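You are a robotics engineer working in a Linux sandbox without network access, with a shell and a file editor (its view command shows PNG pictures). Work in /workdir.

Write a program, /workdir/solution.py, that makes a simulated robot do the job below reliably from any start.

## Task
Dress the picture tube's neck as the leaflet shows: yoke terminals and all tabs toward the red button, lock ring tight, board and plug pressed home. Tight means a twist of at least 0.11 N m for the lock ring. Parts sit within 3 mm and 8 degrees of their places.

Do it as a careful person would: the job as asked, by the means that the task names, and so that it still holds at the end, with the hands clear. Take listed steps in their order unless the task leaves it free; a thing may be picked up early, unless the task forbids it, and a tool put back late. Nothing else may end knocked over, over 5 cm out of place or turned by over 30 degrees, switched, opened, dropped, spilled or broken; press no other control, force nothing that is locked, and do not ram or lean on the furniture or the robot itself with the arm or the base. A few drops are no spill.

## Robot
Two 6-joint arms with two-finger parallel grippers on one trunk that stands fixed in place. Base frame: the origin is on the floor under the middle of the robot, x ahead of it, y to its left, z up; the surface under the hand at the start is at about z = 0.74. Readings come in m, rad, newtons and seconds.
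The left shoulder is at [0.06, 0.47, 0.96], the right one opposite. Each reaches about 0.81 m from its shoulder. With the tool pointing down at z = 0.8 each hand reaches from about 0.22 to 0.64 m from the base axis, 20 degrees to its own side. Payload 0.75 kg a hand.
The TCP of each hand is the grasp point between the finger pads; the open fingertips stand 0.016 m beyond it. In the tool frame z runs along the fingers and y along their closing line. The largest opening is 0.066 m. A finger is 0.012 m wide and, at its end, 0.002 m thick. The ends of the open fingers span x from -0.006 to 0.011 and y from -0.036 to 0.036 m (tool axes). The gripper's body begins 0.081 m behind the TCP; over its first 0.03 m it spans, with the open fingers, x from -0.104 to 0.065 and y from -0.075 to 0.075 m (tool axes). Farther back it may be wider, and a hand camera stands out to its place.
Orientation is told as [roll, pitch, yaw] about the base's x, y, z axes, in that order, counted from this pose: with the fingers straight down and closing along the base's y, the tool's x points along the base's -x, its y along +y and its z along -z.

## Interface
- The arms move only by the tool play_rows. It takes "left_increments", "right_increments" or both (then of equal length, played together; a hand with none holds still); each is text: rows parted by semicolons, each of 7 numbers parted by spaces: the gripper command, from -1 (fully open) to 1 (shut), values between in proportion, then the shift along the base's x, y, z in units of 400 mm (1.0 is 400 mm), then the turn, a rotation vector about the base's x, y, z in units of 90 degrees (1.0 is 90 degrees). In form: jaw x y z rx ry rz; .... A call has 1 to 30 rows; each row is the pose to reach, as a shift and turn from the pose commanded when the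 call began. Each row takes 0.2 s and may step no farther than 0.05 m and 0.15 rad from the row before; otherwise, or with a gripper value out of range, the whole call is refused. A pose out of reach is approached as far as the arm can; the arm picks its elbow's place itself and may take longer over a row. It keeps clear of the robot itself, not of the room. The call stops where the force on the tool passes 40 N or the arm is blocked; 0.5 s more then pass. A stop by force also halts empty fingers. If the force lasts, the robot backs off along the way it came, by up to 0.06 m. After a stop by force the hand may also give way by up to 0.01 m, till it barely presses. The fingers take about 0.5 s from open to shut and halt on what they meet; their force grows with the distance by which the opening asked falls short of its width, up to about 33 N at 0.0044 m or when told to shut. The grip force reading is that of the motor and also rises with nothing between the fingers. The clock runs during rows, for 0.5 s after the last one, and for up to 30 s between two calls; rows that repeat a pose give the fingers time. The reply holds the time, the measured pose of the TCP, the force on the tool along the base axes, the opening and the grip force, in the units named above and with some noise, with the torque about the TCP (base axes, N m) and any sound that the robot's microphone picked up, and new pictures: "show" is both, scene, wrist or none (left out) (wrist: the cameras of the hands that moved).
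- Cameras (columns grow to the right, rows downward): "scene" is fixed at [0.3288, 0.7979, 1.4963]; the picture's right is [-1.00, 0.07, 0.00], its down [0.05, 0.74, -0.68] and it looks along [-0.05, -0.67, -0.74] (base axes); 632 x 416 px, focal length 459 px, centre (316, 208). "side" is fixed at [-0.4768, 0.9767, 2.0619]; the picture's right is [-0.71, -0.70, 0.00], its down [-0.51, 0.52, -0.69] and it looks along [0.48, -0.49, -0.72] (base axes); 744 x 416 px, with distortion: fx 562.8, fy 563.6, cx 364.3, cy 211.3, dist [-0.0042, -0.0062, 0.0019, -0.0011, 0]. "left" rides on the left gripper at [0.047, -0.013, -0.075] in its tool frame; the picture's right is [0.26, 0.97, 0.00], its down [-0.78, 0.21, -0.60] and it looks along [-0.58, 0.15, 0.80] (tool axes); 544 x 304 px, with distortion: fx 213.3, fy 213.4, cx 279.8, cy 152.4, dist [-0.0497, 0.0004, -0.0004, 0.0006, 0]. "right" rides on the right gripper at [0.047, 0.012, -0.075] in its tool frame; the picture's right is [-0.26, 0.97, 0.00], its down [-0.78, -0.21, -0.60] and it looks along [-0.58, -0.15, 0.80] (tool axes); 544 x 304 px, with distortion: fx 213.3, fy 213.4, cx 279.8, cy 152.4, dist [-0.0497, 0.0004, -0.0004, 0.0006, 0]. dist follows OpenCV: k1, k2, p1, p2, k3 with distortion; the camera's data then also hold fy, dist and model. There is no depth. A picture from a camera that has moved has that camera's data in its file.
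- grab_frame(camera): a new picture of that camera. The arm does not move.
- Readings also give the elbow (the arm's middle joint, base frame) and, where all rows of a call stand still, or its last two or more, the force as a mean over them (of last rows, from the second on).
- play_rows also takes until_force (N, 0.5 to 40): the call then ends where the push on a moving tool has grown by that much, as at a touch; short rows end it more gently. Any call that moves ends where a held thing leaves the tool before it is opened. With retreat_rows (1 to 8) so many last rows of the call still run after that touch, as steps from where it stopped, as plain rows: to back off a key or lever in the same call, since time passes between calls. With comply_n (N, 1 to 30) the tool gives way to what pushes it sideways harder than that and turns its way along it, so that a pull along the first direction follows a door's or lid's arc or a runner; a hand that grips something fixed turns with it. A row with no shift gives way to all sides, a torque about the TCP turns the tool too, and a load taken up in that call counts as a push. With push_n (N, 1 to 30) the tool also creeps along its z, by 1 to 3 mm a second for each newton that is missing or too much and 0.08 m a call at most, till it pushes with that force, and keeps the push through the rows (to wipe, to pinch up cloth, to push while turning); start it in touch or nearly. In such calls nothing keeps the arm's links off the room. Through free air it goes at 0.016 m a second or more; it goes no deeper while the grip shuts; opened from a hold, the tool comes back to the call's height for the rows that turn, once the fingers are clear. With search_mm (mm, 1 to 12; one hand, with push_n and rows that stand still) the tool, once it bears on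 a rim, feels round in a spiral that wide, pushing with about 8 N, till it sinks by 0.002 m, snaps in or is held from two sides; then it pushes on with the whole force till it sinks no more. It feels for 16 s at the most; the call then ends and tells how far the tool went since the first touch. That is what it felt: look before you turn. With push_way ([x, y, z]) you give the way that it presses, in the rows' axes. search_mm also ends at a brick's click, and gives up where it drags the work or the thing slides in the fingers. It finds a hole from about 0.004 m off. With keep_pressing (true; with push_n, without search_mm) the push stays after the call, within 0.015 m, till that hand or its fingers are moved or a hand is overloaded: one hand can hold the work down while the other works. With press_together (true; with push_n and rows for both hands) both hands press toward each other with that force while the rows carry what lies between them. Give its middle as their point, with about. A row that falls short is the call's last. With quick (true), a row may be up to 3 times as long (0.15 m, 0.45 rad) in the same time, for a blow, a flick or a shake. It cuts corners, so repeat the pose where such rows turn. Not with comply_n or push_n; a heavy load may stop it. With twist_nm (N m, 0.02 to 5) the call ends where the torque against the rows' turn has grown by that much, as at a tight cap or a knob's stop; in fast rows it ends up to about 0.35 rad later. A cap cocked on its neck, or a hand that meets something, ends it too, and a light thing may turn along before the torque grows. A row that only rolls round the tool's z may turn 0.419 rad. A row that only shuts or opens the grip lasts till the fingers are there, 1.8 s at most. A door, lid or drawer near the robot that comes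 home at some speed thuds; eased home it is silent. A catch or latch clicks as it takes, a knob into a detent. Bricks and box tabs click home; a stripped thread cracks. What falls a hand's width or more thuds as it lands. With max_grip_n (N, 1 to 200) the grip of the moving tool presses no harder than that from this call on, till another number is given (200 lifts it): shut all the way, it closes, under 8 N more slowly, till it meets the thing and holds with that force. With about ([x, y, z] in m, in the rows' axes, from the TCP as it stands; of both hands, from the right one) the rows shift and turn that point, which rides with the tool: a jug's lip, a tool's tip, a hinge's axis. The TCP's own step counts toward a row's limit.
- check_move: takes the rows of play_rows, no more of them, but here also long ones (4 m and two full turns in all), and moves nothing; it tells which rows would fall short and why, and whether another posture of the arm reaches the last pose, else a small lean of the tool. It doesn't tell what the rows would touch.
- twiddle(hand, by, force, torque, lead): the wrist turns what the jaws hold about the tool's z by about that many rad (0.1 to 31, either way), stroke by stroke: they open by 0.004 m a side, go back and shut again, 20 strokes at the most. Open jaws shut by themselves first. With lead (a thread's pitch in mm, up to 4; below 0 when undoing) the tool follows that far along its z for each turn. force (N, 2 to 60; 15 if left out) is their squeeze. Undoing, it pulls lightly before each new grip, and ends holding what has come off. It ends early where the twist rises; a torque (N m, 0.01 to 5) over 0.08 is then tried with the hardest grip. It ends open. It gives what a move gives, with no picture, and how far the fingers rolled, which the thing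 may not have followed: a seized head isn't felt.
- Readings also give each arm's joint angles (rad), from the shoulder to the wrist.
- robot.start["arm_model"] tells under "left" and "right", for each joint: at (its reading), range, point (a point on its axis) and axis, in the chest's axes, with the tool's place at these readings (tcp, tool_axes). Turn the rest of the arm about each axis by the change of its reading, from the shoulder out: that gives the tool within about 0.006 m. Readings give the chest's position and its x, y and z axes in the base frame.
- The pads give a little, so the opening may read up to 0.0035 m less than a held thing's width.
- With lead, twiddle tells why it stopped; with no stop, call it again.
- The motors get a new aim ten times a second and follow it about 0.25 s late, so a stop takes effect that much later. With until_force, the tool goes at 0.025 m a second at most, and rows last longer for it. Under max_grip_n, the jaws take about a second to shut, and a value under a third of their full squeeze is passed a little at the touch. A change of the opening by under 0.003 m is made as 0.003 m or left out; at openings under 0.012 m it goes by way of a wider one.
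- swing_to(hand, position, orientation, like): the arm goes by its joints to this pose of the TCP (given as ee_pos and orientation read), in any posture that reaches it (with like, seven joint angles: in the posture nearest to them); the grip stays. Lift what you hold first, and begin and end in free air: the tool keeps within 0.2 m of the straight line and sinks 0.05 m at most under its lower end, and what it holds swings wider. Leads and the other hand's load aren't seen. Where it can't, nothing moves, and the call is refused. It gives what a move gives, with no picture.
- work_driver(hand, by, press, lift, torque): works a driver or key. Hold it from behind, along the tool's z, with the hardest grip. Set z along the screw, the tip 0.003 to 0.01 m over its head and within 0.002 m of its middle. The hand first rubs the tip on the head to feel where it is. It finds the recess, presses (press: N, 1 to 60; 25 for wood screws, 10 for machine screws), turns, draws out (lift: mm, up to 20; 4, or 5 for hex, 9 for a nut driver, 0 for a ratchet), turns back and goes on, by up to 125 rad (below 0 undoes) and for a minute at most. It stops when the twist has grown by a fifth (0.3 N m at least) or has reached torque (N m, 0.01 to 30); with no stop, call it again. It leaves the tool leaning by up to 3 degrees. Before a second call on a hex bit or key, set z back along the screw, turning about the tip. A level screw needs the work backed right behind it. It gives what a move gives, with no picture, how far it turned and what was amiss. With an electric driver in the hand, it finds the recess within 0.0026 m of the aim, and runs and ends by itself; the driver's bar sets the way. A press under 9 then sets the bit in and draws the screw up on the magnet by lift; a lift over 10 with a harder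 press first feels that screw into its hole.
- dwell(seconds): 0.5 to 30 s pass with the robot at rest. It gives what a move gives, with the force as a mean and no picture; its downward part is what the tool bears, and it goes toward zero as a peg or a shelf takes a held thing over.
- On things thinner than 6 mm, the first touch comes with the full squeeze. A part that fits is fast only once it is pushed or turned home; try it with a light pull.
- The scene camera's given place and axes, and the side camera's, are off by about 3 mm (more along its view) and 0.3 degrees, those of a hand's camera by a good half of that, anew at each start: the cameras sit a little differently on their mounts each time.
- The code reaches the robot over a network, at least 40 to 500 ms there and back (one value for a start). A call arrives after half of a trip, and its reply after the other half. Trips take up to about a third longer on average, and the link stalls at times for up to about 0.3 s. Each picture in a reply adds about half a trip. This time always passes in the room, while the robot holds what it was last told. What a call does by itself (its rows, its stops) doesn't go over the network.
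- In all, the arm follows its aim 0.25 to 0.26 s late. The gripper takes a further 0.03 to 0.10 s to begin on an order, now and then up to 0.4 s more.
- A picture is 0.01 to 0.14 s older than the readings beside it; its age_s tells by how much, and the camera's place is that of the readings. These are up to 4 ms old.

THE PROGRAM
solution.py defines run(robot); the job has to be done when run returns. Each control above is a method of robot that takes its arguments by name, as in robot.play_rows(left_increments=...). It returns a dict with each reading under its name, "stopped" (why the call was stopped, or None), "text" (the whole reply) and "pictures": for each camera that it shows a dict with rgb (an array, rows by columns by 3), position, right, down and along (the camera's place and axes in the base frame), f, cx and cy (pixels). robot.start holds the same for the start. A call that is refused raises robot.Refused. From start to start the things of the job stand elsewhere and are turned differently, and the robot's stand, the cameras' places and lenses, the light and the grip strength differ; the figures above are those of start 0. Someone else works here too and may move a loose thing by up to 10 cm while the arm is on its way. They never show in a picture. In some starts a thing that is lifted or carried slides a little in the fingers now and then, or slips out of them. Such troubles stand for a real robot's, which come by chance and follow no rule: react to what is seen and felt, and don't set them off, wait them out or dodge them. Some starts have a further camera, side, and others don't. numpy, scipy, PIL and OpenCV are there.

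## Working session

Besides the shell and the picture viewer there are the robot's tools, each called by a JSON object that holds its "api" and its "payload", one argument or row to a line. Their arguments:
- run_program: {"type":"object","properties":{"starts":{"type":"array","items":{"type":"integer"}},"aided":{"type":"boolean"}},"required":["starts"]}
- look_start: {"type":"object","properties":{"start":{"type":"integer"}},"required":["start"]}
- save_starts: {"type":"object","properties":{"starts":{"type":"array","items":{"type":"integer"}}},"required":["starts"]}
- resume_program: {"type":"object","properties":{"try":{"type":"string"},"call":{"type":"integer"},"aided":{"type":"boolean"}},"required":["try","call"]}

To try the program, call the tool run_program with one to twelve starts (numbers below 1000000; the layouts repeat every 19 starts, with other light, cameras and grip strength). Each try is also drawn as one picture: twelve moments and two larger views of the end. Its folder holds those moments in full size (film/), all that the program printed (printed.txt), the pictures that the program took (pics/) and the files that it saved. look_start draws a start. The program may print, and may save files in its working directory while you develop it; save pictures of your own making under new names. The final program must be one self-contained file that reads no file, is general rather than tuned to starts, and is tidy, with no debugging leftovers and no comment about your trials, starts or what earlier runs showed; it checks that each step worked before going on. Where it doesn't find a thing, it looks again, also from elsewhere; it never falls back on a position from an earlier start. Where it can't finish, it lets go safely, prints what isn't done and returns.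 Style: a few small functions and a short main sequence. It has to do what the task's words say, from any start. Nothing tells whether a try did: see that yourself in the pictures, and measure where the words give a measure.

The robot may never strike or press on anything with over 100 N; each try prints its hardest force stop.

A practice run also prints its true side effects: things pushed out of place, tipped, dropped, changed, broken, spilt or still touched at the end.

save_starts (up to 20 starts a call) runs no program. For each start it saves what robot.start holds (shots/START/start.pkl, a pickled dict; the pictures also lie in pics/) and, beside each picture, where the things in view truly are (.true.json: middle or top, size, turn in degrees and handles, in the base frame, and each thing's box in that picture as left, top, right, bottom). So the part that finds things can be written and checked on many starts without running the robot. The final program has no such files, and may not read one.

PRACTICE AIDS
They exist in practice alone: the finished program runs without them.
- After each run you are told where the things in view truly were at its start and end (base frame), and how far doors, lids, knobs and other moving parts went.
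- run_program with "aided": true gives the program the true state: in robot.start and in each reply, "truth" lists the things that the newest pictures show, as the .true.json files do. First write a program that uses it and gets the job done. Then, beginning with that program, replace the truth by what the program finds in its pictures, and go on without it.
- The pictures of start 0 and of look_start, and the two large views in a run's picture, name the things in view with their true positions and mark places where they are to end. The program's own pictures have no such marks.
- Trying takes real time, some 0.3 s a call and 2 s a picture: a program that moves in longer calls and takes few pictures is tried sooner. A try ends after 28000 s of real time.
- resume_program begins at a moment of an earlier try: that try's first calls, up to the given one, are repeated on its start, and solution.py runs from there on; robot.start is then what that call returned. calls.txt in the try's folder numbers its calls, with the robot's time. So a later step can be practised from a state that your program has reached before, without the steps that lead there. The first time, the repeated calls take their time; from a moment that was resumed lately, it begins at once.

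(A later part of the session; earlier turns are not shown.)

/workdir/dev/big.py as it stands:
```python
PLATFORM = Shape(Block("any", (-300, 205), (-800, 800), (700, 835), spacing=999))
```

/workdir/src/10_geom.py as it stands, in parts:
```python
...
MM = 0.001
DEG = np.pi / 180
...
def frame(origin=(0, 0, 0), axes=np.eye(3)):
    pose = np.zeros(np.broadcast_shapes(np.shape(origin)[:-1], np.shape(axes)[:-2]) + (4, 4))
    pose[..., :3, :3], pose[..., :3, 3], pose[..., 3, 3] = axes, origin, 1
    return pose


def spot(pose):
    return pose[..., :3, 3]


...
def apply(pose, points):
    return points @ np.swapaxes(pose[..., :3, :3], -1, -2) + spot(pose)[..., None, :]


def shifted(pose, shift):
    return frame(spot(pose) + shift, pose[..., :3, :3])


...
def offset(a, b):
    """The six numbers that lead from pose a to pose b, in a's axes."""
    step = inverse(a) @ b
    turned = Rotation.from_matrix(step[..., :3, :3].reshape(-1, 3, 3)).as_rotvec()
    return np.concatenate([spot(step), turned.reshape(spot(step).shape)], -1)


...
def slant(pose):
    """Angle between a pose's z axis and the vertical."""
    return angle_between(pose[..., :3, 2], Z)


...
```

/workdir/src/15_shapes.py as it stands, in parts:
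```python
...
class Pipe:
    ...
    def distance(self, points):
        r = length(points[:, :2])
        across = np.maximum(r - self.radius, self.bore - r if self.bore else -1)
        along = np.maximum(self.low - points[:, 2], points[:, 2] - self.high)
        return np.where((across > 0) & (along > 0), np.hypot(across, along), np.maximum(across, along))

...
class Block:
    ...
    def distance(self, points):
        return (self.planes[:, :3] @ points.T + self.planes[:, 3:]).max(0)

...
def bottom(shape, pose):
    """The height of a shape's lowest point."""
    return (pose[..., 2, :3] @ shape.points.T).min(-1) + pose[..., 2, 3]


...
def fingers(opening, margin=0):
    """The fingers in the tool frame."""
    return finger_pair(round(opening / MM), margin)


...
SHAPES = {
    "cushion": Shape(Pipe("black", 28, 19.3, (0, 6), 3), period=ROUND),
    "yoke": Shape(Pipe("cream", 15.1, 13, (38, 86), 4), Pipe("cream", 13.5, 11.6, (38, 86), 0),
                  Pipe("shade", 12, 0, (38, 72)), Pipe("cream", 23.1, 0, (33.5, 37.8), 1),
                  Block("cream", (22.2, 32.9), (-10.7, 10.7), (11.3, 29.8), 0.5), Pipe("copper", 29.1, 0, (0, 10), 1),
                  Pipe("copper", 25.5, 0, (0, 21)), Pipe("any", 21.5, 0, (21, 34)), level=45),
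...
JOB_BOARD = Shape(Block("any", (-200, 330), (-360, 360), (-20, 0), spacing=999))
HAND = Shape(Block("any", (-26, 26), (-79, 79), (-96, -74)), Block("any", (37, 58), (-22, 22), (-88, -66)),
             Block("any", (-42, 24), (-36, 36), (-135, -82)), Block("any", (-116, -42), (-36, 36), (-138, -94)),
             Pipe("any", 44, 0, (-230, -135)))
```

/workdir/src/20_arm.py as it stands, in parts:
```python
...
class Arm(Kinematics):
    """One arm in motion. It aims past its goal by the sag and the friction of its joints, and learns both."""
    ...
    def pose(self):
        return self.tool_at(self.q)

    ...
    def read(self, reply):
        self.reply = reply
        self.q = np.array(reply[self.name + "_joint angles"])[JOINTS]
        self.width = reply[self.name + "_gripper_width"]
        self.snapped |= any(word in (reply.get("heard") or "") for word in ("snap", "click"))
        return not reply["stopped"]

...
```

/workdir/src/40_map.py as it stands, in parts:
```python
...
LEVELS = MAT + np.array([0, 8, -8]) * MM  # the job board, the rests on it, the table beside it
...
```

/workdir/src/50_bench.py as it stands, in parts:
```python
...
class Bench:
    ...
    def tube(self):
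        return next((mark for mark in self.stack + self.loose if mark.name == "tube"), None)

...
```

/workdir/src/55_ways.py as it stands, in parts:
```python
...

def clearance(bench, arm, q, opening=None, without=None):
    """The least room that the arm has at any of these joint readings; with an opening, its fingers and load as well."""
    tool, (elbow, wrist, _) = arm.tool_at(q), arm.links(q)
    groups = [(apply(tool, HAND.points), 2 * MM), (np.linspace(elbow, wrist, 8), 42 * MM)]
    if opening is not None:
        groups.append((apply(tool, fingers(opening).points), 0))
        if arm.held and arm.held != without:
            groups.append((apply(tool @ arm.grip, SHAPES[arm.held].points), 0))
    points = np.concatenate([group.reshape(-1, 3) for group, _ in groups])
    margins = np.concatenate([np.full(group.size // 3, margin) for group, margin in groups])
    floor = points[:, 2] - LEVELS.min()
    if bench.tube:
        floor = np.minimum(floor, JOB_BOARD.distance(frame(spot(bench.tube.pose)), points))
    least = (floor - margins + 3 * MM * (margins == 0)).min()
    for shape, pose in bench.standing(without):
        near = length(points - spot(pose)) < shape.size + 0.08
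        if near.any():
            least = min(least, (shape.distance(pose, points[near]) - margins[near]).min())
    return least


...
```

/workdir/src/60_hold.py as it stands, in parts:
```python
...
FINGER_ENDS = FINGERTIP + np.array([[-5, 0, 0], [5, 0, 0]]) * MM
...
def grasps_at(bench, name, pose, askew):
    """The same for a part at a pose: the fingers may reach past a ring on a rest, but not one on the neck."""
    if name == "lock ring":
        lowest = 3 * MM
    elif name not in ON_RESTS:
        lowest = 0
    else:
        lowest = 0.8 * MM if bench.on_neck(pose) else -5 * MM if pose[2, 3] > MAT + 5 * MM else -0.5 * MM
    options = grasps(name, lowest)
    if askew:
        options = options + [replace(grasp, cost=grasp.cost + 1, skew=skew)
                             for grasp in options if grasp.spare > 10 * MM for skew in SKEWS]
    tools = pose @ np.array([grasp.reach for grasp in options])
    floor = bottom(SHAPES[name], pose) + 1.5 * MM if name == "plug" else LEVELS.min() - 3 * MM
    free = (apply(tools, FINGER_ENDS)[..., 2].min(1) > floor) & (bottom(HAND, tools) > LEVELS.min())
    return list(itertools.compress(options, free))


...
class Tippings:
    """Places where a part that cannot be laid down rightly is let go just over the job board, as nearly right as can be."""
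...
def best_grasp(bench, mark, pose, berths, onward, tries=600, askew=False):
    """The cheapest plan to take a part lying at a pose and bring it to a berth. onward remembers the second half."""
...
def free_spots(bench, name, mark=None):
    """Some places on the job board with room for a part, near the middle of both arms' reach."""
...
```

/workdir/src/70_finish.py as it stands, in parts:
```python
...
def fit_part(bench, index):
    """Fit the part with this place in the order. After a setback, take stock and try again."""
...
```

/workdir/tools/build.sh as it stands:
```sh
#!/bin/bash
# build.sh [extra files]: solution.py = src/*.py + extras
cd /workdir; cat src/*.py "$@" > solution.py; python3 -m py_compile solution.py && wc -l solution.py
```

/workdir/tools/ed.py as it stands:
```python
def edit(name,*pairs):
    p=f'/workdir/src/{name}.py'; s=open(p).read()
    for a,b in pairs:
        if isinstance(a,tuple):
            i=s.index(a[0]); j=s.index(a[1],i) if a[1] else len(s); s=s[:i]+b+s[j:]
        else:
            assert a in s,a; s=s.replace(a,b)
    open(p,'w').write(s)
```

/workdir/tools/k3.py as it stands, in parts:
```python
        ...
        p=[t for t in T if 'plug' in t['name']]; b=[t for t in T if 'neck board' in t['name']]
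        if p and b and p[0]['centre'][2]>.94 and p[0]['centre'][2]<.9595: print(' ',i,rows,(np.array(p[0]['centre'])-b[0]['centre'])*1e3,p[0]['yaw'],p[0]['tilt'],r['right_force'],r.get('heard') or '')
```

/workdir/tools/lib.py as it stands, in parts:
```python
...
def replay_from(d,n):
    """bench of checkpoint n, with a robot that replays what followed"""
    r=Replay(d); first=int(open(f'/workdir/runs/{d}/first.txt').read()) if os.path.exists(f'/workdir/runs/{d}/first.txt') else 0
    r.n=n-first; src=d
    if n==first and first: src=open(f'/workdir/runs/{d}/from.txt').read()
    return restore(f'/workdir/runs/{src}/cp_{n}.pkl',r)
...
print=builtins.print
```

```bash
cd /workdir; sed 's/  */ /g' runs/060_start181/log.txt | cut -c1-150 | head -50
```

```text
== checkpoint 707 plug cpu 1
 direct inf ferry inf 48 21.18688952
 tipping 2.0833345833720776 27.076968984
plug right cost 2.08 lean 60 False [ 0.03 0.55 2.25 0.54 1.07 -2.91] cpu 27 1289.8
 mark [ 0.13 -0.26 0.13 -0.03 -0.03 -0.48] False 0.81
 mark [ 0.24 -0.46 0.23 -0.25 -0.07 -0.97] False 0.8
Setback: the right arm does not get to its place.
 examined plug [ 239.53 -368. 752.51] slant 105 [np.float64(0.78), np.float64(0.95), np.float64(0.83)]
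 direct inf ferry inf 48 60.735459898
 tipping 2.612422772270813 66.760834762
plug right cost 2.61 lean 60 False [ 0.05 0.53 2.26 0.52 1.05 -2.84] cpu 67 1347.1
 mark [-0.2 0.06 0.06 0.55 0.4 -0.67] False 0.82
 mark [-0.4 0.25 0.1 0.89 0.11 -1.23] False 0.76
Setback: the right arm does not get to its place.
 examined plug [ 239.4 -367.92 752.23] slant 104 [np.float64(0.66), np.float64(0.92), np.float64(0.79)]
 direct inf ferry inf 48 97.886607352
 tipping 2.477866869248251 104.484189215
plug right cost 2.48 lean 60 False [ 0.05 0.52 2.27 0.52 1.03 -2.87] cpu 104 1413.0
 mark [ 0.21 -0.1 0.06 -0.41 -0.24 -1.06] False 0.8
 mark [ 0.3 -0.25 0.09 -0.92 -0.14 -1.86] False 0.78
Setback: the right arm does not get to its place.
 examined plug [ 239.46 -367.94 751.98] slant 102 [np.float64(0.8), np.float64(0.94), np.float64(0.77)]
 direct inf ferry inf 48 139.536799175
 tipping 2.139627984040116 144.725430654
plug right cost 2.14 lean 53 False [ 0.03 0.57 2.22 0.52 1.11 -2.91] cpu 145 1477.1
 mark [ 0.29 -0.06 0.07 -0.6 0.6 -0.58] False 0.78
 mark [ 0.31 -0.23 0.08 -1.07 1.05 -1.16] False 0.77
 width 0.0193 0.02 28.8 [-2.78 -0.82 -2.31 0.55 -0.63 -0.15]
 grip [0.62 0. 0. 0.59 0.66] 5 0.62 [ 0.38 -0.18 0.48 0.22 -0.19 -0.79] 0.0193
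 examined plug [230.09 -3.9 754.44] slant 87 [np.float64(0.82), np.float64(0.79), np.float64(1.0)]
 examined plug [229.95 -4.19 754.9 ] slant 86 [np.float64(0.89), np.float64(0.87), np.float64(0.88)]
plug right cost 1.10 lean 75 False [ 1.16 0.93 1.09 0.13 1.34 -1.92] cpu 186 1589.3
 mark [-0.71 -0.27 0.21 -0.19 1.39 4.76] False 0.93
 mark [-1.3 -0.25 0.32 -0.04 2.59 6.61] False 0.88
 width 0.0189 0.02 29.5 [-1.13 -0.18 -0.41 0.03 -0.25 0.03]
 grip [0.89] 1 0.89 [-0.88 0.22 -0.05 -0.04 0.14 -0.2 ] 0.0189
 grip [0.74] 1 0.74 [ 0.32 -0.33 -0.85 0.06 -0.04 0.14] 0.0189
 miss [ 0.88 -1.05 0.31 -0.34 -0.12 0.08] shift [ 0.04 -0.08 -0.01]
 miss [-0.24 -0.03 -0.46 0.03 -0.11 -0.2 ] shift [-0.07 -0.26 0.07]
 touch (0, -2, 24, 0, 7)
 work 4 [2.9, 9.7, 4.9] [ 1.12 1.87 -1.25] False (1, -1, 22, 0, 6)
 work 8 [2.6, 10.0, 7.1] [ 1.07 1.55 -1.68] False (1, -1, 22, 0, 6)
 work 12 [2.4, 7.6, 9.9] [ 1.44 1.59 -4.24] False (1, 0, 20, 0, 5)
 work 16 [3.4, 8.7, 13.1] [ 1.42 1.8 -4.17] False (1, 0, 20, 0, 5)
 [844] text: heard: snap
 work 20 [2.6, 10.1, 12.4] [ 0.53 1.94 -7.1 ] True (1, -1, 17, 0, 5)
 entered [-1.31 -0.88 -8.62 1.34 1.3 0.18] share 0.0 tipped 0.0 [0.7, 0.8, -1.0]
The neck is dressed.
end cpu 191 clock 657 calls 856 wall 401
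```

```bash
cd /workdir/tools; python3 - <<'EOF'
from lib import *
exec(open('/workdir/dev/big.py').read())
b=replay_from('060_start181',707)
_s=Arm.settle
def settle(arm,goal,within=.7*MM):
    try: _s(arm,goal,within)
    except Trouble:
        print('blocked: goal-pose',(spot(goal)-spot(arm.pose))*1e3,arm.reply['right_force'],b.robot.n)
        for nm,T in (('goal',goal),('now',arm.pose)):
            P=apply(T,fingers(arm.width).points); H=apply(T,HAND.points)
            d=JOB_BOARD.distance(frame(spot(b.tube.pose)),P); i=d.argmin()
            print(' ',nm,'finger-board %.1f'%(d[i]*1e3),P[i]*1e3,'lowest',P[P[:,2].argmin()]*1e3,'hand low %.0f'%(H[:,2].min()*1e3),[round(s.distance(p,P).min()*1e3) for s,p in b.fixtures if s.distance(p,P).min()<.03])
        raise
Arm.settle=settle
b.index=12
try: fit_part(b,12)
except Exception as e: print('end',repr(e))
EOF
```

```text
   direct inf ferry 4.792611255310041 48 15.021686063
plug right cost 4.79 lean 68 True [-0.15  0.47  2.46  0.87  0.87 -0.14] cpu 15 1289.8
end End('call 4 swing_to')
```

```bash
cd /workdir/tools; cat > blk.py <<'EOF'
from lib import *
import lib
exec(open('/workdir/dev/big.py').read(),lib.__dict__)
b=replay_from('060_start181',707)
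_s=Arm.settle
def settle(arm,goal,within=.7*MM):
    try: _s(arm,goal,within)
    except Trouble:
        print('blocked: goal-pose',(spot(goal)-spot(arm.pose))*1e3,arm.reply['right_force'],b.robot.n)
        for nm,T in (('goal',goal),('now',arm.pose)):
            P=apply(T,fingers(arm.width).points); H=apply(T,HAND.points)
            d=JOB_BOARD.distance(frame(spot(b.tube.pose)),P); i=d.argmin()
            print(' ',nm,'finger-board %.1f'%(d[i]*1e3),P[i]*1e3,'lowest',P[P[:,2].argmin()]*1e3,'hand low',H[H[:,2].argmin()]*1e3,[round(s.distance(p,P).min()*1e3) for s,p in b.fixtures if s.distance(p,P).min()<.03],T[:3,2],T[:3,1])
        raise
Arm.settle=settle
try: fit_part(b,12)
except Exception as e: print('end',repr(e))
EOF
python3 blk.py | grep -A2 -E "blocked|^end"
```

```text
blocked: goal-pose [-4.15  1.57 -3.03] [-1.4, -1.2, 1.3] 11
  goal finger-board -2.4 [ 255.57 -360.03  745.73] lowest [ 235.6  -389.96  744.56] hand low [ 311.27 -444.92  766.59] [25] [-0.58  0.41 -0.7 ] [-0.55 -0.83 -0.03]
  now finger-board 0.8 [ 259.99 -361.56  748.88] lowest [ 239.83 -391.35  747.4 ] hand low [ 314.91 -446.94  769.86] [29] [-0.57  0.42 -0.71] [-0.56 -0.83 -0.04]
--
blocked: goal-pose [-2.74  1.42 -3.46] [3.1, -1.1, -0.5] 32
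  goal finger-board -3.3 [ 256.9  -359.47  744.81] lowest [ 256.9  -359.47  744.81] hand low [ 335.93 -408.02  769.92] [25] [-0.58  0.37 -0.73] [-0.55 -0.83  0.01]
  now finger-board 0.3 [ 259.91 -360.88  748.38] lowest [ 259.91 -360.88  748.38] hand low [ 338.32 -410.4   773.55] [28] [-0.57  0.38 -0.73] [-0.56 -0.83  0.01]
--
blocked: goal-pose [-2.36  1.79 -3.1 ] [1.1, -0.1, 3.9] 54
  goal finger-board -3.2 [ 256.79 -359.21  744.93] lowest [ 256.79 -359.21  744.93] hand low [ 335.94 -406.82  771.42] [25] [-0.57  0.37 -0.74] [-0.54 -0.84  0.  ]
  now finger-board 0.0 [ 258.3  -362.67  748.11] lowest [ 238.4  -392.67  748.08] hand low [ 313.63 -446.21  774.67] [27] [-0.56  0.37 -0.74] [-0.55 -0.83 -0.  ]
--
end AttributeError("'function' object has no attribute 'get'")
```

```bash
cd /workdir; python3 - <<'EOF'
exec(open('/workdir/tools/ed.py').read())
edit('55_ways',('''def clearance(bench, arm, q, opening=None, without=None):''','''def headroom(bench, points):
    """How far points are from the table and the job board on it."""
    height = points[:, 2] - LEVELS.min()
    return np.minimum(height, JOB_BOARD.distance(frame(spot(bench.tube.pose)), points)) if bench.tube else height


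def clearance(bench, arm, q, opening=None, without=None):'''),
('''    floor = points[:, 2] - LEVELS.min()
    if bench.tube:
        floor = np.minimum(floor, JOB_BOARD.distance(frame(spot(bench.tube.pose)), points))
    least = (floor - margins + 3 * MM * (margins == 0)).min()
''','''    least = (headroom(bench, points) - margins + 3 * MM * (margins == 0)).min()
'''))
edit('60_hold',('''    floor = bottom(SHAPES[name], pose) + 1.5 * MM if name == "plug" else LEVELS.min() - 3 * MM
    free = (apply(tools, FINGER_ENDS)[..., 2].min(1) > floor) & (bottom(HAND, tools) > LEVELS.min())
    return list(itertools.compress(options, free))
''','''    apart = np.multiply.outer([grasp.opening / 2 for grasp in options], [Y, Y, -Y, -Y])
    ends = apply(tools, np.tile(FINGER_ENDS, (2, 1)) + apart)
    room = headroom(bench, ends.reshape(-1, 3)).reshape(-1, 4).min(1)
    if name == "plug":
        room = np.minimum(room, ends[..., 2].mean(1) - bottom(SHAPES[name], pose)) - 4.2 * MM
    return list(itertools.compress(options, (room > -3 * MM) & (bottom(HAND, tools) > LEVELS.min())))
'''))
EOF
cd tools; python3 - <<'EOF'
from lib import *
b=replay_from('059_start181',707)
m=[m for m in b.loose if m.name=='plug'][0]
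P0=m.pose.copy()
for dx in (0,-10,-20,-25):
    m.pose=shifted(P0,dx*MM*X); t=time.time()
    st=Tippings('plug',free_spots(b,'plug',m)); 
    p=best_grasp(b,m,m.pose,st,{},1200,askew=True)
    print(dx,p.cost,p.grasp and (p.grasp.width,180-slant(p.grasp.tool)/DEG,offset(frame(),p.grasp.skew)[3:]/DEG,180-slant(m.pose@p.grasp.reach)/DEG),time.time()-t)
EOF
cat p2.py | head -30
```

```text
0 1.742785859718348 (0.02, np.float64(67.50000000003006), array([ 14.14,   0.  , -14.14]), np.float64(37.179741267293394)) 2.1665782928466797
-10 1.7466280510799328 (0.02, np.float64(67.50000000003006), array([ 14.14,   0.  , -14.14]), np.float64(37.179741267293394)) 1.6293420791625977
-20 2.586348480522471 (0.02, np.float64(67.50000000003006), array([ 14.14,   0.  , -14.14]), np.float64(37.179741267293394)) 1.306673526763916
-25 3.3161254275150878 (0.02, np.float64(67.50000000003006), array([ 14.14,   0.  , -14.14]), np.float64(37.179741267293394)) 2.2905962467193604
"""plans for every layout, from true poses"""
from lib import *
import lib; lib.VERBOSE=False
def ideal(s):
    class Stub: pass
    r=Stub(); r.start=pickle.load(open(f'/workdir/shots/{s}/start.pkl','rb')); b=Bench(r); b.rough=False
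    for n,P in true_poses(s): b.add(b.stack if n=='tube' else b.loose,n,P,FLAT)
    t=[x for x in truth(s) if 'plug' in x['name']][0]
    b.add(b.loose,'plug',upright(t['centre'],(t['yaw']-90)*DEG)@frame(0*Z,turn(Y,t['tilt']*DEG))@frame(-4*MM*Z),FLAT)
    b.fixtures+=[(REST,upright(spot(m.pose),np.pi)) for m in b.loose if m.name in ON_RESTS]+[(SHAPES['holder'],frame(spot(b.tube.pose)+(.08,-.275,0)))]
    return b
if __name__=='__main__':
  lib.print=lambda *a:None
  for s in map(int,sys.argv[1:]):
    b=ideal(s); txt=f'start {s}:'
    for name in ORDER:
        t=time.time(); plan,st=plan_for(b,name); marks=[m for m in b.loose if m.name==name]
        if plan.cost>1 or st or name=='plug': txt+=f' | {name} {plan.cost:.1f}'+(f' {plan.arm.name[0]} lean {180-slant(plan.grasp.tool)/DEG:.0f}' if plan.arm else '')+(' FERRY' if st else '')+' %.0fs'%(time.time()-t)
        b.loose.remove(plan.mark or marks[0]); b.add(b.stack,name,seat_for(b,name),SEATED)
    print(txt,flush=True)
```

```bash
cd /workdir; cp -r src old/src_061; tools/build.sh dev/rec.py dev/x10.py; python3 -c "import solution"
```

```text
2308 solution.py
```

{"api": "run_program", "payload": {
  "starts": [190,193,194,201,202,208],
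  "aided": true
}}

```text
start 190: the program ran to its end; ended at 1452 s after 721 calls; force stops 0; side effects: none; picture: runs/061_start190/film.png
truly, at the start (base frame, m): rubber cushion middle [0.335, 0.31, 0.759], turned -90.0 degrees; deflection yoke middle [0.467, 0.372, 0.791], turned -158.0 degrees; magnet ring middle [0.415, -0.16, 0.758], turned -90.0 degrees; magnet ring middle [0.34, 0.39, 0.758], turned 90.0 degrees; spacer ring middle [0.42, 0.465, 0.757], turned -90.0 degrees; magnet ring middle [0.33, -0.085, 0.758], turned -90.0 degrees; magnet ring middle [0.33, 0.465, 0.758], turned -90.0 degrees; spacer ring middle [0.335, -0.01, 0.757], turned -90.0 degrees; magnet ring middle [0.34, -0.16, 0.758], turned 90.0 degrees; magnet ring middle [0.415, -0.085, 0.758], turned -90.0 degrees; lock ring middle [0.436, 0.011, 0.754], turned -136.0 degrees; neck board middle [0.505, -0.03, 0.76], turned -90.0 degrees; spark gap plug middle [0.378, -0.146, 0.754], turned 138.0 degrees; picture tube middle [0.425, 0.15, 0.841], turned -90.0 degrees; tube job board middle [0.49, 0.15, 0.752], turned -90.0 degrees; tube leaflet middle [0.651, 0.15, 0.881], turned -90.0 degrees
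truly, at the end (base frame, m): rubber cushion middle [0.43, 0.237, 0.772], turned -43.0 degrees; deflection yoke middle [0.467, 0.372, 0.791], turned -158.0 degrees; magnet ring middle [0.415, -0.16, 0.758], turned -88.0 degrees; magnet ring middle [0.34, 0.39, 0.758], turned 90.0 degrees; spacer ring middle [0.42, 0.465, 0.757], turned -90.0 degrees; magnet ring middle [0.33, -0.085, 0.758], turned -90.0 degrees; magnet ring middle [0.33, 0.465, 0.758], turned -90.0 degrees; spacer ring middle [0.335, -0.01, 0.757], turned -90.0 degrees; magnet ring middle [0.34, -0.16, 0.758], turned 90.0 degrees; magnet ring middle [0.415, -0.085, 0.758], turned -90.0 degrees; lock ring middle [0.436, 0.011, 0.754], turned -136.0 degrees; neck board middle [0.425, 0.15, 0.935], turned -90.0 degrees; spark gap plug middle [0.425, 0.15, 0.952], turned 90.0 degrees; pocket torch middle [0.335, -0.535, 0.787], turned -86.0 degrees; valve carton middle [0.265, -0.535, 0.778], turned -86.0 degrees
end [('cushion', False, 2), ('board', True, 2), ('plug', True, 1)]

start 193: the program ran to its end; ended at 1071 s after 513 calls; force stops 0; side effects: pt card is still touched; picture: runs/061_start193/film.png
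truly, at the start (base frame, m): rubber cushion middle [0.285, 0.16, 0.759], turned -90.0 degrees; deflection yoke middle [0.41, 0.234, 0.791], turned -5.0 degrees; magnet ring middle [0.365, -0.31, 0.758], turned -90.0 degrees; magnet ring middle [0.29, 0.24, 0.758], turned 90.0 degrees; spacer ring middle [0.37, 0.315, 0.757], turned -90.0 degrees; magnet ring middle [0.28, -0.235, 0.758], turned -90.0 degrees; magnet ring middle [0.28, 0.315, 0.758], turned -90.0 degrees; spacer ring middle [0.285, -0.16, 0.757], turned -90.0 degrees; magnet ring middle [0.29, -0.31, 0.758], turned 90.0 degrees; magnet ring middle [0.365, -0.235, 0.758], turned -90.0 degrees; lock ring middle [0.253, -0.091, 0.754], turned -145.0 degrees; neck board middle [0.428, -0.135, 0.76], turned -94.0 degrees; spark gap plug middle [0.357, -0.357, 0.754], turned 158.0 degrees; picture tube middle [0.375, 0.0, 0.841], turned -90.0 degrees; tube job board middle [0.44, 0.0, 0.752], turned -90.0 degrees; tube leaflet middle [0.601, 0.0, 0.881], turned -90.0 degrees
truly, at the end (base frame, m): rubber cushion middle [0.478, 0.049, 0.754], turned 90.0 degrees; deflection yoke middle [0.41, 0.234, 0.791], turned -5.0 degrees; magnet ring middle [0.365, -0.31, 0.758], turned -90.0 degrees; magnet ring middle [0.29, 0.24, 0.758], turned 90.0 degrees; spacer ring middle [0.37, 0.315, 0.757], turned -90.0 degrees; magnet ring middle [0.28, -0.235, 0.758], turned -90.0 degrees; magnet ring middle [0.28, 0.315, 0.758], turned -90.0 degrees; spacer ring middle [0.285, -0.16, 0.757], turned -90.0 degrees; magnet ring middle [0.29, -0.31, 0.758], turned 90.0 degrees; magnet ring middle [0.365, -0.235, 0.758], turned -90.0 degrees; lock ring middle [0.253, -0.091, 0.754], turned -146.0 degrees; neck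 board middle [0.291, -0.496, 1.098], turned 175.0 degrees; spark gap plug middle [0.357, -0.357, 0.754], turned 158.0 degrees; pocket torch middle [0.285, -0.685, 0.787], turned -86.0 degrees; valve carton middle [0.215, -0.685, 0.778], turned -86.0 degrees
While standing clear: the board cannot be set down as it is held.
While standing clear: the board cannot be set down as it is held.
end [('cushion', False, 4), ('board', False, 4)]

start 194: the program ran to its end; ended at 1496 s after 734 calls; force stops 0; side effects: none; picture: runs/061_start194/film.png
truly, at the start (base frame, m): rubber cushion middle [0.285, 0.36, 0.759], turned -90.0 degrees; deflection yoke middle [0.426, 0.416, 0.791], turned 31.0 degrees; magnet ring middle [0.365, -0.11, 0.758], turned -90.0 degrees; magnet ring middle [0.29, 0.44, 0.758], turned 90.0 degrees; spacer ring middle [0.37, 0.515, 0.757], turned -90.0 degrees; magnet ring middle [0.28, -0.035, 0.758], turned -90.0 degrees; magnet ring middle [0.28, 0.515, 0.758], turned -90.0 degrees; spacer ring middle [0.285, 0.04, 0.757], turned -90.0 degrees; magnet ring middle [0.29, -0.11, 0.758], turned 90.0 degrees; magnet ring middle [0.365, -0.035, 0.758], turned -90.0 degrees; lock ring middle [0.37, 0.04, 0.754], turned -90.0 degrees; neck board middle [0.437, 0.005, 0.76], turned 132.0 degrees; spark gap plug middle [0.38, -0.143, 0.754], turned -82.0 degrees; picture tube middle [0.375, 0.2, 0.841], turned -90.0 degrees; tube job board middle [0.44, 0.2, 0.752], turned -90.0 degrees; tube leaflet middle [0.601, 0.2, 0.881], turned -90.0 degrees
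truly, at the end (base frame, m): rubber cushion middle [0.376, 0.199, 0.821], turned 29.0 degrees; deflection yoke middle [0.374, 0.201, 0.867], turned -148.0 degrees; magnet ring middle [0.365, -0.11, 0.758], turned -90.0 degrees; magnet ring middle [0.372, 0.203, 0.864], turned 32.0 degrees; spacer ring middle [0.375, 0.199, 0.867], turned 168.0 degrees; magnet ring middle [0.28, -0.035, 0.758], turned -90.0 degrees; magnet ring middle [0.28, 0.515, 0.758], turned -90.0 degrees; spacer ring middle [0.296, 0.025, 0.755], turned -90.0 degrees; magnet ring middle [0.291, -0.11, 0.758], turned 90.0 degrees; magnet ring middle [0.365, -0.035, 0.758], turned -90.0 degrees; lock ring middle [0.375, 0.199, 0.904], turned -17.0 degrees; neck board middle [0.486, -0.044, 0.761], turned -66.0 degrees; spark gap plug middle [0.38, -0.143, 0.754], turned -82.0 degrees; pocket torch middle [0.285, -0.485, 0.787], turned -86.0 degrees; valve carton middle [0.215, -0.485, 0.778], turned -86.0 degrees; screen cloth middle [0.493, -0.586, 0.76], its own corners [[0.377, -0.541, 0.741], [0.424, -0.66, 0.741], [0.558, -0.603, 0.741], [0.505, -0.485, 0.741]], 20% lying open
end [('cushion', True, 2), ('yoke', True, 2), ('red ring', True, 1), ('spacer', True, 1), ('lock ring', False, 4), ('board', False, 4)]

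start 201: the program ran to its end; ended at 1428 s after 737 calls; force stops 1, the hardest at 47 N; side effects: none; picture: runs/061_start201/film.png
truly, at the start (base frame, m): rubber cushion middle [0.235, 0.21, 0.759], turned -90.0 degrees; deflection yoke middle [0.337, 0.293, 0.791], turned -121.0 degrees; magnet ring middle [0.315, -0.26, 0.758], turned -90.0 degrees; magnet ring middle [0.24, 0.29, 0.758], turned 90.0 degrees; spacer ring middle [0.32, 0.365, 0.757], turned -90.0 degrees; magnet ring middle [0.23, -0.185, 0.758], turned -90.0 degrees; magnet ring middle [0.23, 0.365, 0.758], turned -90.0 degrees; spacer ring middle [0.235, -0.11, 0.757], turned -90.0 degrees; magnet ring middle [0.24, -0.26, 0.758], turned 90.0 degrees; magnet ring middle [0.315, -0.185, 0.758], turned -90.0 degrees; lock ring middle [0.311, -0.086, 0.754], turned 165.0 degrees; neck board middle [0.405, -0.13, 0.76], turned -90.0 degrees; spark gap plug middle [0.28, -0.29, 0.754], turned 40.0 degrees; picture tube middle [0.325, 0.05, 0.841], turned -90.0 degrees; tube leaflet middle [0.551, 0.05, 0.881], turned -90.0 degrees; tube job board middle [0.39, 0.05, 0.752], turned -90.0 degrees
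truly, at the end (base frame, m): rubber cushion middle [0.325, 0.05, 0.821], turned 18.0 degrees; deflection yoke middle [0.297, 0.209, 0.77], turned 82.0 degrees; magnet ring middle [0.315, -0.26, 0.758], turned -90.0 degrees; magnet ring middle [0.241, 0.29, 0.758], turned 90.0 degrees; spacer ring middle [0.32, 0.365, 0.757], turned -90.0 degrees; magnet ring middle [0.23, -0.185, 0.758], turned -90.0 degrees; magnet ring middle [0.23, 0.365, 0.758], turned -90.0 degrees; spacer ring middle [0.235, -0.11, 0.757], turned -90.0 degrees; magnet ring middle [0.24, -0.26, 0.758], turned 90.0 degrees; magnet ring middle [0.315, -0.185, 0.758], turned -90.0 degrees; lock ring middle [0.311, -0.086, 0.754], turned 165.0 degrees; neck board middle [0.325, 0.05, 0.935], turned -90.0 degrees; spark gap plug middle [0.325, 0.05, 0.952], turned -90.0 degrees; pocket torch middle [0.235, -0.635, 0.787], turned -86.0 degrees; valve carton middle [0.165, -0.635, 0.778], turned -86.0 degrees; screen cloth middle [0.443, -0.736, 0.76], its own corners [[0.327, -0.691, 0.741], [0.374, -0.81, 0.741], [0.508, -0.753, 0.741], [0.454, -0.635, 0.741]], 20% lying open
end [('cushion', True, 3), ('yoke', False, 2), ('board', True, 1), ('plug', True, 1)]

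start 202: the program ran to its end; ended at 1779 s after 794 calls; force stops 0; side effects: none; picture: runs/061_start202/film.png
truly, at the start (base frame, m): rubber cushion middle [0.285, 0.06, 0.759], turned -90.0 degrees; deflection yoke middle [0.424, 0.104, 0.791], turned -83.0 degrees; magnet ring middle [0.365, -0.41, 0.758], turned -90.0 degrees; magnet ring middle [0.29, 0.14, 0.758], turned 90.0 degrees; spacer ring middle [0.37, 0.215, 0.757], turned -90.0 degrees; magnet ring middle [0.28, -0.335, 0.758], turned -90.0 degrees; magnet ring middle [0.28, 0.215, 0.758], turned -90.0 degrees; spacer ring middle [0.285, -0.26, 0.757], turned -90.0 degrees; magnet ring middle [0.29, -0.41, 0.758], turned 90.0 degrees; magnet ring middle [0.365, -0.335, 0.758], turned -90.0 degrees; lock ring middle [0.346, -0.238, 0.754], turned 103.0 degrees; neck board middle [0.432, -0.3, 0.76], turned 95.0 degrees; spark gap plug middle [0.25, -0.363, 0.754], turned -85.0 degrees; picture tube middle [0.375, -0.1, 0.841], turned -90.0 degrees; tube job board middle [0.44, -0.1, 0.752], turned -90.0 degrees; tube leaflet middle [0.601, -0.1, 0.881], turned -90.0 degrees
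truly, at the end (base frame, m): rubber cushion middle [0.376, -0.101, 0.821], turned -150.0 degrees; deflection yoke middle [0.423, 0.097, 0.769], turned 132.0 degrees; magnet ring middle [0.364, -0.41, 0.758], turned -90.0 degrees; magnet ring middle [0.29, 0.14, 0.758], turned 90.0 degrees; spacer ring middle [0.37, 0.215, 0.757], turned -90.0 degrees; magnet ring middle [0.279, -0.335, 0.758], turned -90.0 degrees; magnet ring middle [0.28, 0.215, 0.758], turned -90.0 degrees; spacer ring middle [0.285, -0.26, 0.757], turned -90.0 degrees; magnet ring middle [0.29, -0.41, 0.758], turned 90.0 degrees; magnet ring middle [0.364, -0.335, 0.758], turned -90.0 degrees; lock ring middle [0.346, -0.238, 0.754], turned 103.0 degrees; neck board middle [0.482, 0.11, 0.762], turned -70.0 degrees; spark gap plug middle [0.25, -0.363, 0.754], turned -85.0 degrees; pocket torch middle [0.285, -0.785, 0.787], turned -86.0 degrees; valve carton middle [0.215, -0.785, 0.778], turned -86.0 degrees
end [('cushion', True, 2), ('yoke', False, 4), ('board', False, 4)]

start 208: the program ran to its end; ended at 1348 s after 556 calls; force stops 0; side effects: none; picture: runs/061_start208/film.png
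truly, at the start (base frame, m): rubber cushion middle [0.285, 0.16, 0.759], turned -90.0 degrees; deflection yoke middle [0.402, 0.201, 0.791], turned 54.0 degrees; magnet ring middle [0.365, -0.31, 0.758], turned -90.0 degrees; magnet ring middle [0.29, 0.24, 0.758], turned 90.0 degrees; spacer ring middle [0.37, 0.315, 0.757], turned -90.0 degrees; magnet ring middle [0.28, -0.235, 0.758], turned -90.0 degrees; magnet ring middle [0.28, 0.315, 0.758], turned -90.0 degrees; spacer ring middle [0.285, -0.16, 0.757], turned -90.0 degrees; magnet ring middle [0.29, -0.31, 0.758], turned 90.0 degrees; magnet ring middle [0.365, -0.235, 0.758], turned -90.0 degrees; lock ring middle [0.393, -0.163, 0.754], turned 165.0 degrees; neck board middle [0.455, -0.18, 0.76], turned -90.0 degrees; spark gap plug middle [0.268, -0.285, 0.758], turned -156.0 degrees; picture tube middle [0.375, 0.0, 0.841], turned -90.0 degrees; tube job board middle [0.44, 0.0, 0.752], turned -90.0 degrees; tube leaflet middle [0.601, 0.0, 0.881], turned -90.0 degrees
truly, at the end (base frame, m): rubber cushion middle [0.375, 0.0, 0.821], turned 135.0 degrees; deflection yoke middle [0.369, 0.158, 0.769], turned 21.0 degrees; magnet ring middle [0.365, -0.31, 0.758], turned -90.0 degrees; magnet ring middle [0.29, 0.24, 0.758], turned 90.0 degrees; spacer ring middle [0.37, 0.315, 0.757], turned -90.0 degrees; magnet ring middle [0.28, -0.235, 0.758], turned -90.0 degrees; magnet ring middle [0.28, 0.315, 0.758], turned -90.0 degrees; spacer ring middle [0.285, -0.16, 0.757], turned -90.0 degrees; magnet ring middle [0.29, -0.31, 0.758], turned 90.0 degrees; magnet ring middle [0.365, -0.235, 0.758], turned -90.0 degrees; lock ring middle [0.393, -0.163, 0.754], turned 165.0 degrees; neck board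 middle [0.498, -0.001, 0.762], turned 18.0 degrees; spark gap plug middle [0.268, -0.285, 0.758], turned -156.0 degrees; pocket torch middle [0.285, -0.685, 0.787], turned -86.0 degrees; valve carton middle [0.215, -0.685, 0.778], turned -86.0 degrees
end [('cushion', True, 3), ('yoke', False, 2), ('board', False, 4)]
```

```bash
cd /workdir; wc -l src/*.py; cat dev/x10.py; ls runs | tail -8
```

```text
   124 src/10_geom.py
   181 src/15_shapes.py
   250 src/20_arm.py
   240 src/30_vision.py
   106 src/40_map.py
   230 src/50_bench.py
   228 src/55_ways.py
   392 src/60_hold.py
   205 src/65_seat.py
   222 src/70_finish.py
  2178 total
DROP={'left':0}
KEY={'yoke':'yoke','spacer':'spacer','cushion':'cushion','lock ring':'lock','board':'neck board','plug':'plug'}
def all_truth(robot):
    D={}
    for cam in ('scene','side'):
        try: r=robot.grab_frame(camera=cam)
        except robot.Refused: continue
        T=r.get('truth') or []; T=T['things'] if isinstance(T,dict) else T
        for t in T: D[t['name'],tuple(t['centre'])]=t
    return D
_swing=Arm.swing
def swing_drop(arm,q):
    if arm.held and DROP['left']>0 and abs(q-arm.q).max()>.1:
        rng=DROP['rng']
        if rng.random()<.55 or DROP['seen']>0:
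            DROP['left']-=1; DROP['seen']=0
            _swing(arm,arm.q+(q-arm.q)*rng.uniform(.15,1)); before=all_truth(arm.robot); where=spot(arm.pose@arm.grip)
            jaw=arm.jaw; w=arm.width; held=arm.held
            arm.open_to(min(arm.width+25*MM,OPEN)); arm.play([arm.aim]*5); arm.jaw=jaw; arm.play([arm.aim]*4); arm.robot.dwell(seconds=3)
            after=all_truth(arm.robot)
            print('DROPPED',held,'from',(where*1e3).round(),'->',[(k[0][:9],k[1],t['yaw'],t['tilt']) for k,t in after.items() if min([length(np.subtract(k[1],o[1])) for o in before if o[0]==k[0]] or [9])>.004 and not any(x in k[0] for x in ('torch','carton','cloth','leaflet'))])
            if held!='cushion': arm.reply=dict(arm.reply,stopped='the held thing left the tool'); return False
        else: DROP['seen']+=1
    return _swing(arm,q)
Arm.swing=swing_drop
def run(robot):
    global VERBOSE; VERBOSE=False
    bench,resumed=begin(robot); DROP['rng']=np.random.default_rng(int(robot.start['left_ee_pos'][0]*1e4)+int(os.getcwd().split('start')[-1]))
    LIST=['cushion','yoke','red ring','spacer','lock ring','board','plug']; result=[]
    try:
        if not resumed: survey(bench)
        for bench.index in range(getattr(bench,'index',0),len(LIST)):
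            name=LIST[bench.index]; names=[m.name for m in bench.stack]
            if name in ('red ring','spacer','lock ring') and names[2:3]!=['yoke'] or name=='plug' and names[-1]!='board' or name=='yoke' and 'cushion' not in names: continue
            checkpoint(bench,name); DROP.update(left=0 if resumed else 1,seen=0); count=len(bench.stack); ok=False
            try:
                for bench.setbacks in range(5):
                    try:
                        recover(bench)
                        if bench.setbacks==1: checkpoint(bench,'after drop')
                        if len(bench.stack)==count: place_part(bench,name)
                        if name in PUSH_FITS: press_home(bench,bench.stack[-1])
                        ok=True; break
                    except Trouble as t: print(f'  setback: {t}.')
            except Lost as t: print('  lost:',t)
            result.append((name,ok,bench.setbacks)); print('RESULT',result[-1])
            if resumed: break
            if not ok: stand_clear(bench)
    except (Trouble,Lost) as trouble: print(f"Stopped: {trouble}.")
    except Overtime: print('end: overtime',result); return
    stand_clear(bench); print('end',result)
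059_start186
060_start181
061_start190
061_start193
061_start194
061_start201
061_start202
061_start208
```

```bash
cd /workdir; for s in 190 193 194 201 202 208; do echo "== $s"; grep -E "DROPPED|setback|lost|RESULT" runs/061_start$s/log.txt | cut -c1-220; done
```

```text
== 190
DROPPED cushion from [416. 207. 962.] -> [('rubber cu', (0.43, 0.237, 0.772), -43.0, 58)]
  setback: the cushion has slipped out of the fingers.
  setback: the cushion is not seen to sit right.
  lost: the cushion is nowhere to be seen
RESULT ('cushion', False, 2)
DROPPED board from [505. -20. 846.] -> [('neck boar', (0.5, -0.018, 0.76), -90.0, 0)]
  setback: the right arm was stopped: the held thing left the tool.
  setback: the left arm does not get to its place.
RESULT ('board', True, 2)
DROPPED plug from [ 401. -130.  853.] -> [('spark gap', (0.4, -0.125, 0.754), 138.0, 90)]
  setback: the right arm was stopped: the held thing left the tool.
RESULT ('plug', True, 1)
== 193
  setback: the cushion has slipped out of the fingers.
DROPPED cushion from [ 425.   42. 1027.] -> [('rubber cu', (0.483, 0.047, 0.758), 90.0, 164)]
  setback: the cushion has slipped out of the fingers.
  setback: the cushion is not seen to sit right.
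  setback: the cushion has slipped out of the fingers.
   lost blue ring 0.0
  setback: the cushion has slipped out of the fingers.
RESULT ('cushion', False, 4)
DROPPED board from [ 443. -100.  861.] -> [('neck boar', (0.44, -0.149, 0.76), 75.0, 180)]
  setback: the right arm was stopped: the held thing left the tool.
  setback: no way is found to bring the board to the neck.
  setback: the board cannot be set down as it is held.
  setback: the board cannot be set down as it is held.
  setback: the board cannot be set down as it is held.
RESULT ('board', False, 4)
== 194
DROPPED cushion from [402. 279. 977.] -> [('rubber cu', (0.395, 0.352, 0.751), 62.0, 180)]
  setback: the cushion has slipped out of the fingers.
  setback: the cushion is not seen to sit right.
RESULT ('cushion', True, 2)
DROPPED yoke from [378. 202. 950.] -> [('deflectio', (0.373, 0.201, 0.867), -113.0, 0)]
  setback: the left arm was stopped: the held thing left the tool.
  setback: the yoke is not seen to sit right.
RESULT ('yoke', True, 2)
DROPPED red ring from [395. 225. 980.] -> [('magnet ri', (0.482, 0.327, 0.75), -43.0, 180)]
  setback: the left arm was stopped: the held thing left the tool.
RESULT ('red ring', True, 1)
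DROPPED spacer from [297.  21. 886.] -> [('spacer ri', (0.296, 0.025, 0.755), -91.0, 16)]
  setback: the left arm was stopped: the held thing left the tool.
RESULT ('spacer', True, 1)
DROPPED lock ring from [376.  16. 997.] -> [('lock ring', (0.381, 0.016, 0.754), -90.0, 0)]
  setback: the left arm was stopped: the held thing left the tool.
  setback: the lock ring is not seen to sit right.
  setback: the lock ring is not where it was.
  setback: the lock ring is not where it was.
  setback: the lock ring is not seen to sit right.
RESULT ('lock ring', False, 4)
DROPPED board from [ 439.   -3. 1056.] -> [('neck boar', (0.486, -0.044, 0.761), -66.0, 176)]
  setback: the left arm was stopped: the held thing left the tool.
  setback: no way is found to bring the board to the neck.
  setback: no way is found to bring the board to the neck.
  setback: no way is found to bring the board to the neck.
  setback: the left arm does not get to its place.
RESULT ('board', False, 4)
== 201
  setback: the cushion has slipped out of the fingers.
DROPPED cushion from [351. 133. 941.] -> [('rubber cu', (0.37, 0.184, 0.751), -58.0, 180)]
  setback: the cushion has slipped out of the fingers.
  setback: the cushion is not seen to sit right.
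RESULT ('cushion', True, 3)
DROPPED yoke from [ 328.   80. 1068.] -> [('deflectio', (0.297, 0.208, 0.77), 82.0, 101)]
  setback: the left arm was stopped: the held thing left the tool.
  setback: the left arm was stopped: stopped (left hand): the arm was blocked (hand on the robot's body); the commanded pose is now the measured one.
  lost: the yoke is nowhere to be seen
RESULT ('yoke', False, 2)
DROPPED board from [420. -83. 852.] -> [('neck boar', (0.408, -0.071, 0.765), -98.0, 46)]
  setback: the right arm was stopped: the held thing left the tool.
RESULT ('board', True, 1)
DROPPED plug from [ 358. -167.  879.] -> [('spark gap', (0.39, -0.175, 0.76), 97.0, 180)]
  setback: the right arm was stopped: the held thing left the tool.
RESULT ('plug', True, 1)
== 202
DROPPED cushion from [301.  59. 805.] -> [('rubber cu', (0.296, 0.056, 0.759), -93.0, 5)]
  setback: the cushion has slipped out of the fingers.
  setback: the cushion is not seen to sit right.
RESULT ('cushion', True, 2)
DROPPED yoke from [ 415.    8. 1027.] -> [('deflectio', (0.423, 0.097, 0.769), 131.0, 101)]
  setback: the right arm was stopped: the held thing left the tool.
  setback: the right arm was stopped: stopped (right hand): the arm was blocked (hand on the robot's body); the commanded pose is now the measured one.
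  setback: the right arm was stopped: stopped (right hand): the arm was blocked (hand on the robot's body); the commanded pose is now the measured one.
  setback: the right arm was stopped: stopped (right hand): the arm was blocked (hand on the robot's body); the commanded pose is now the measured one.
  setback: the right arm was stopped: stopped (right hand): the arm was blocked (hand on the robot's body); the commanded pose is now the measured one.
RESULT ('yoke', False, 4)
DROPPED board from [ 435. -165.  988.] -> [('neck boar', (0.473, -0.232, 0.76), 172.0, 180)]
  setback: the right arm was stopped: the held thing left the tool.
  setback: the board is not where it was.
  setback: the left arm does not get to its place.
  setback: the left arm does not get to its place.
   lost board 3.6881672150401766e-17
  setback: the board is not where it was.
RESULT ('board', False, 4)
== 208
DROPPED cushion from [ 437.   51. 1036.] -> [('rubber cu', (0.485, 0.041, 0.76), 51.0, 159)]
  setback: the cushion has slipped out of the fingers.
  setback: the cushion is not seen to sit right.
  setback: the left arm does not get to its place.
RESULT ('cushion', True, 3)
DROPPED yoke from [388.   2. 969.] -> [('deflectio', (0.369, 0.158, 0.769), 21.0, 101)]
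  setback: the left arm was stopped: the held thing left the tool.
  setback: the yoke is not seen to sit right.
  lost: the yoke is nowhere to be seen
RESULT ('yoke', False, 2)
DROPPED board from [ 442.  -69. 1007.] -> [('neck boar', (0.498, -0.001, 0.762), 18.0, 151)]
  setback: the right arm was stopped: the held thing left the tool.
  setback: no way is found to bring the board to the neck.
  setback: no way is found to bring the board to the neck.
  setback: no way is found to bring the board to the neck.
  setback: no way is found to bring the board to the neck.
RESULT ('board', False, 4)
```

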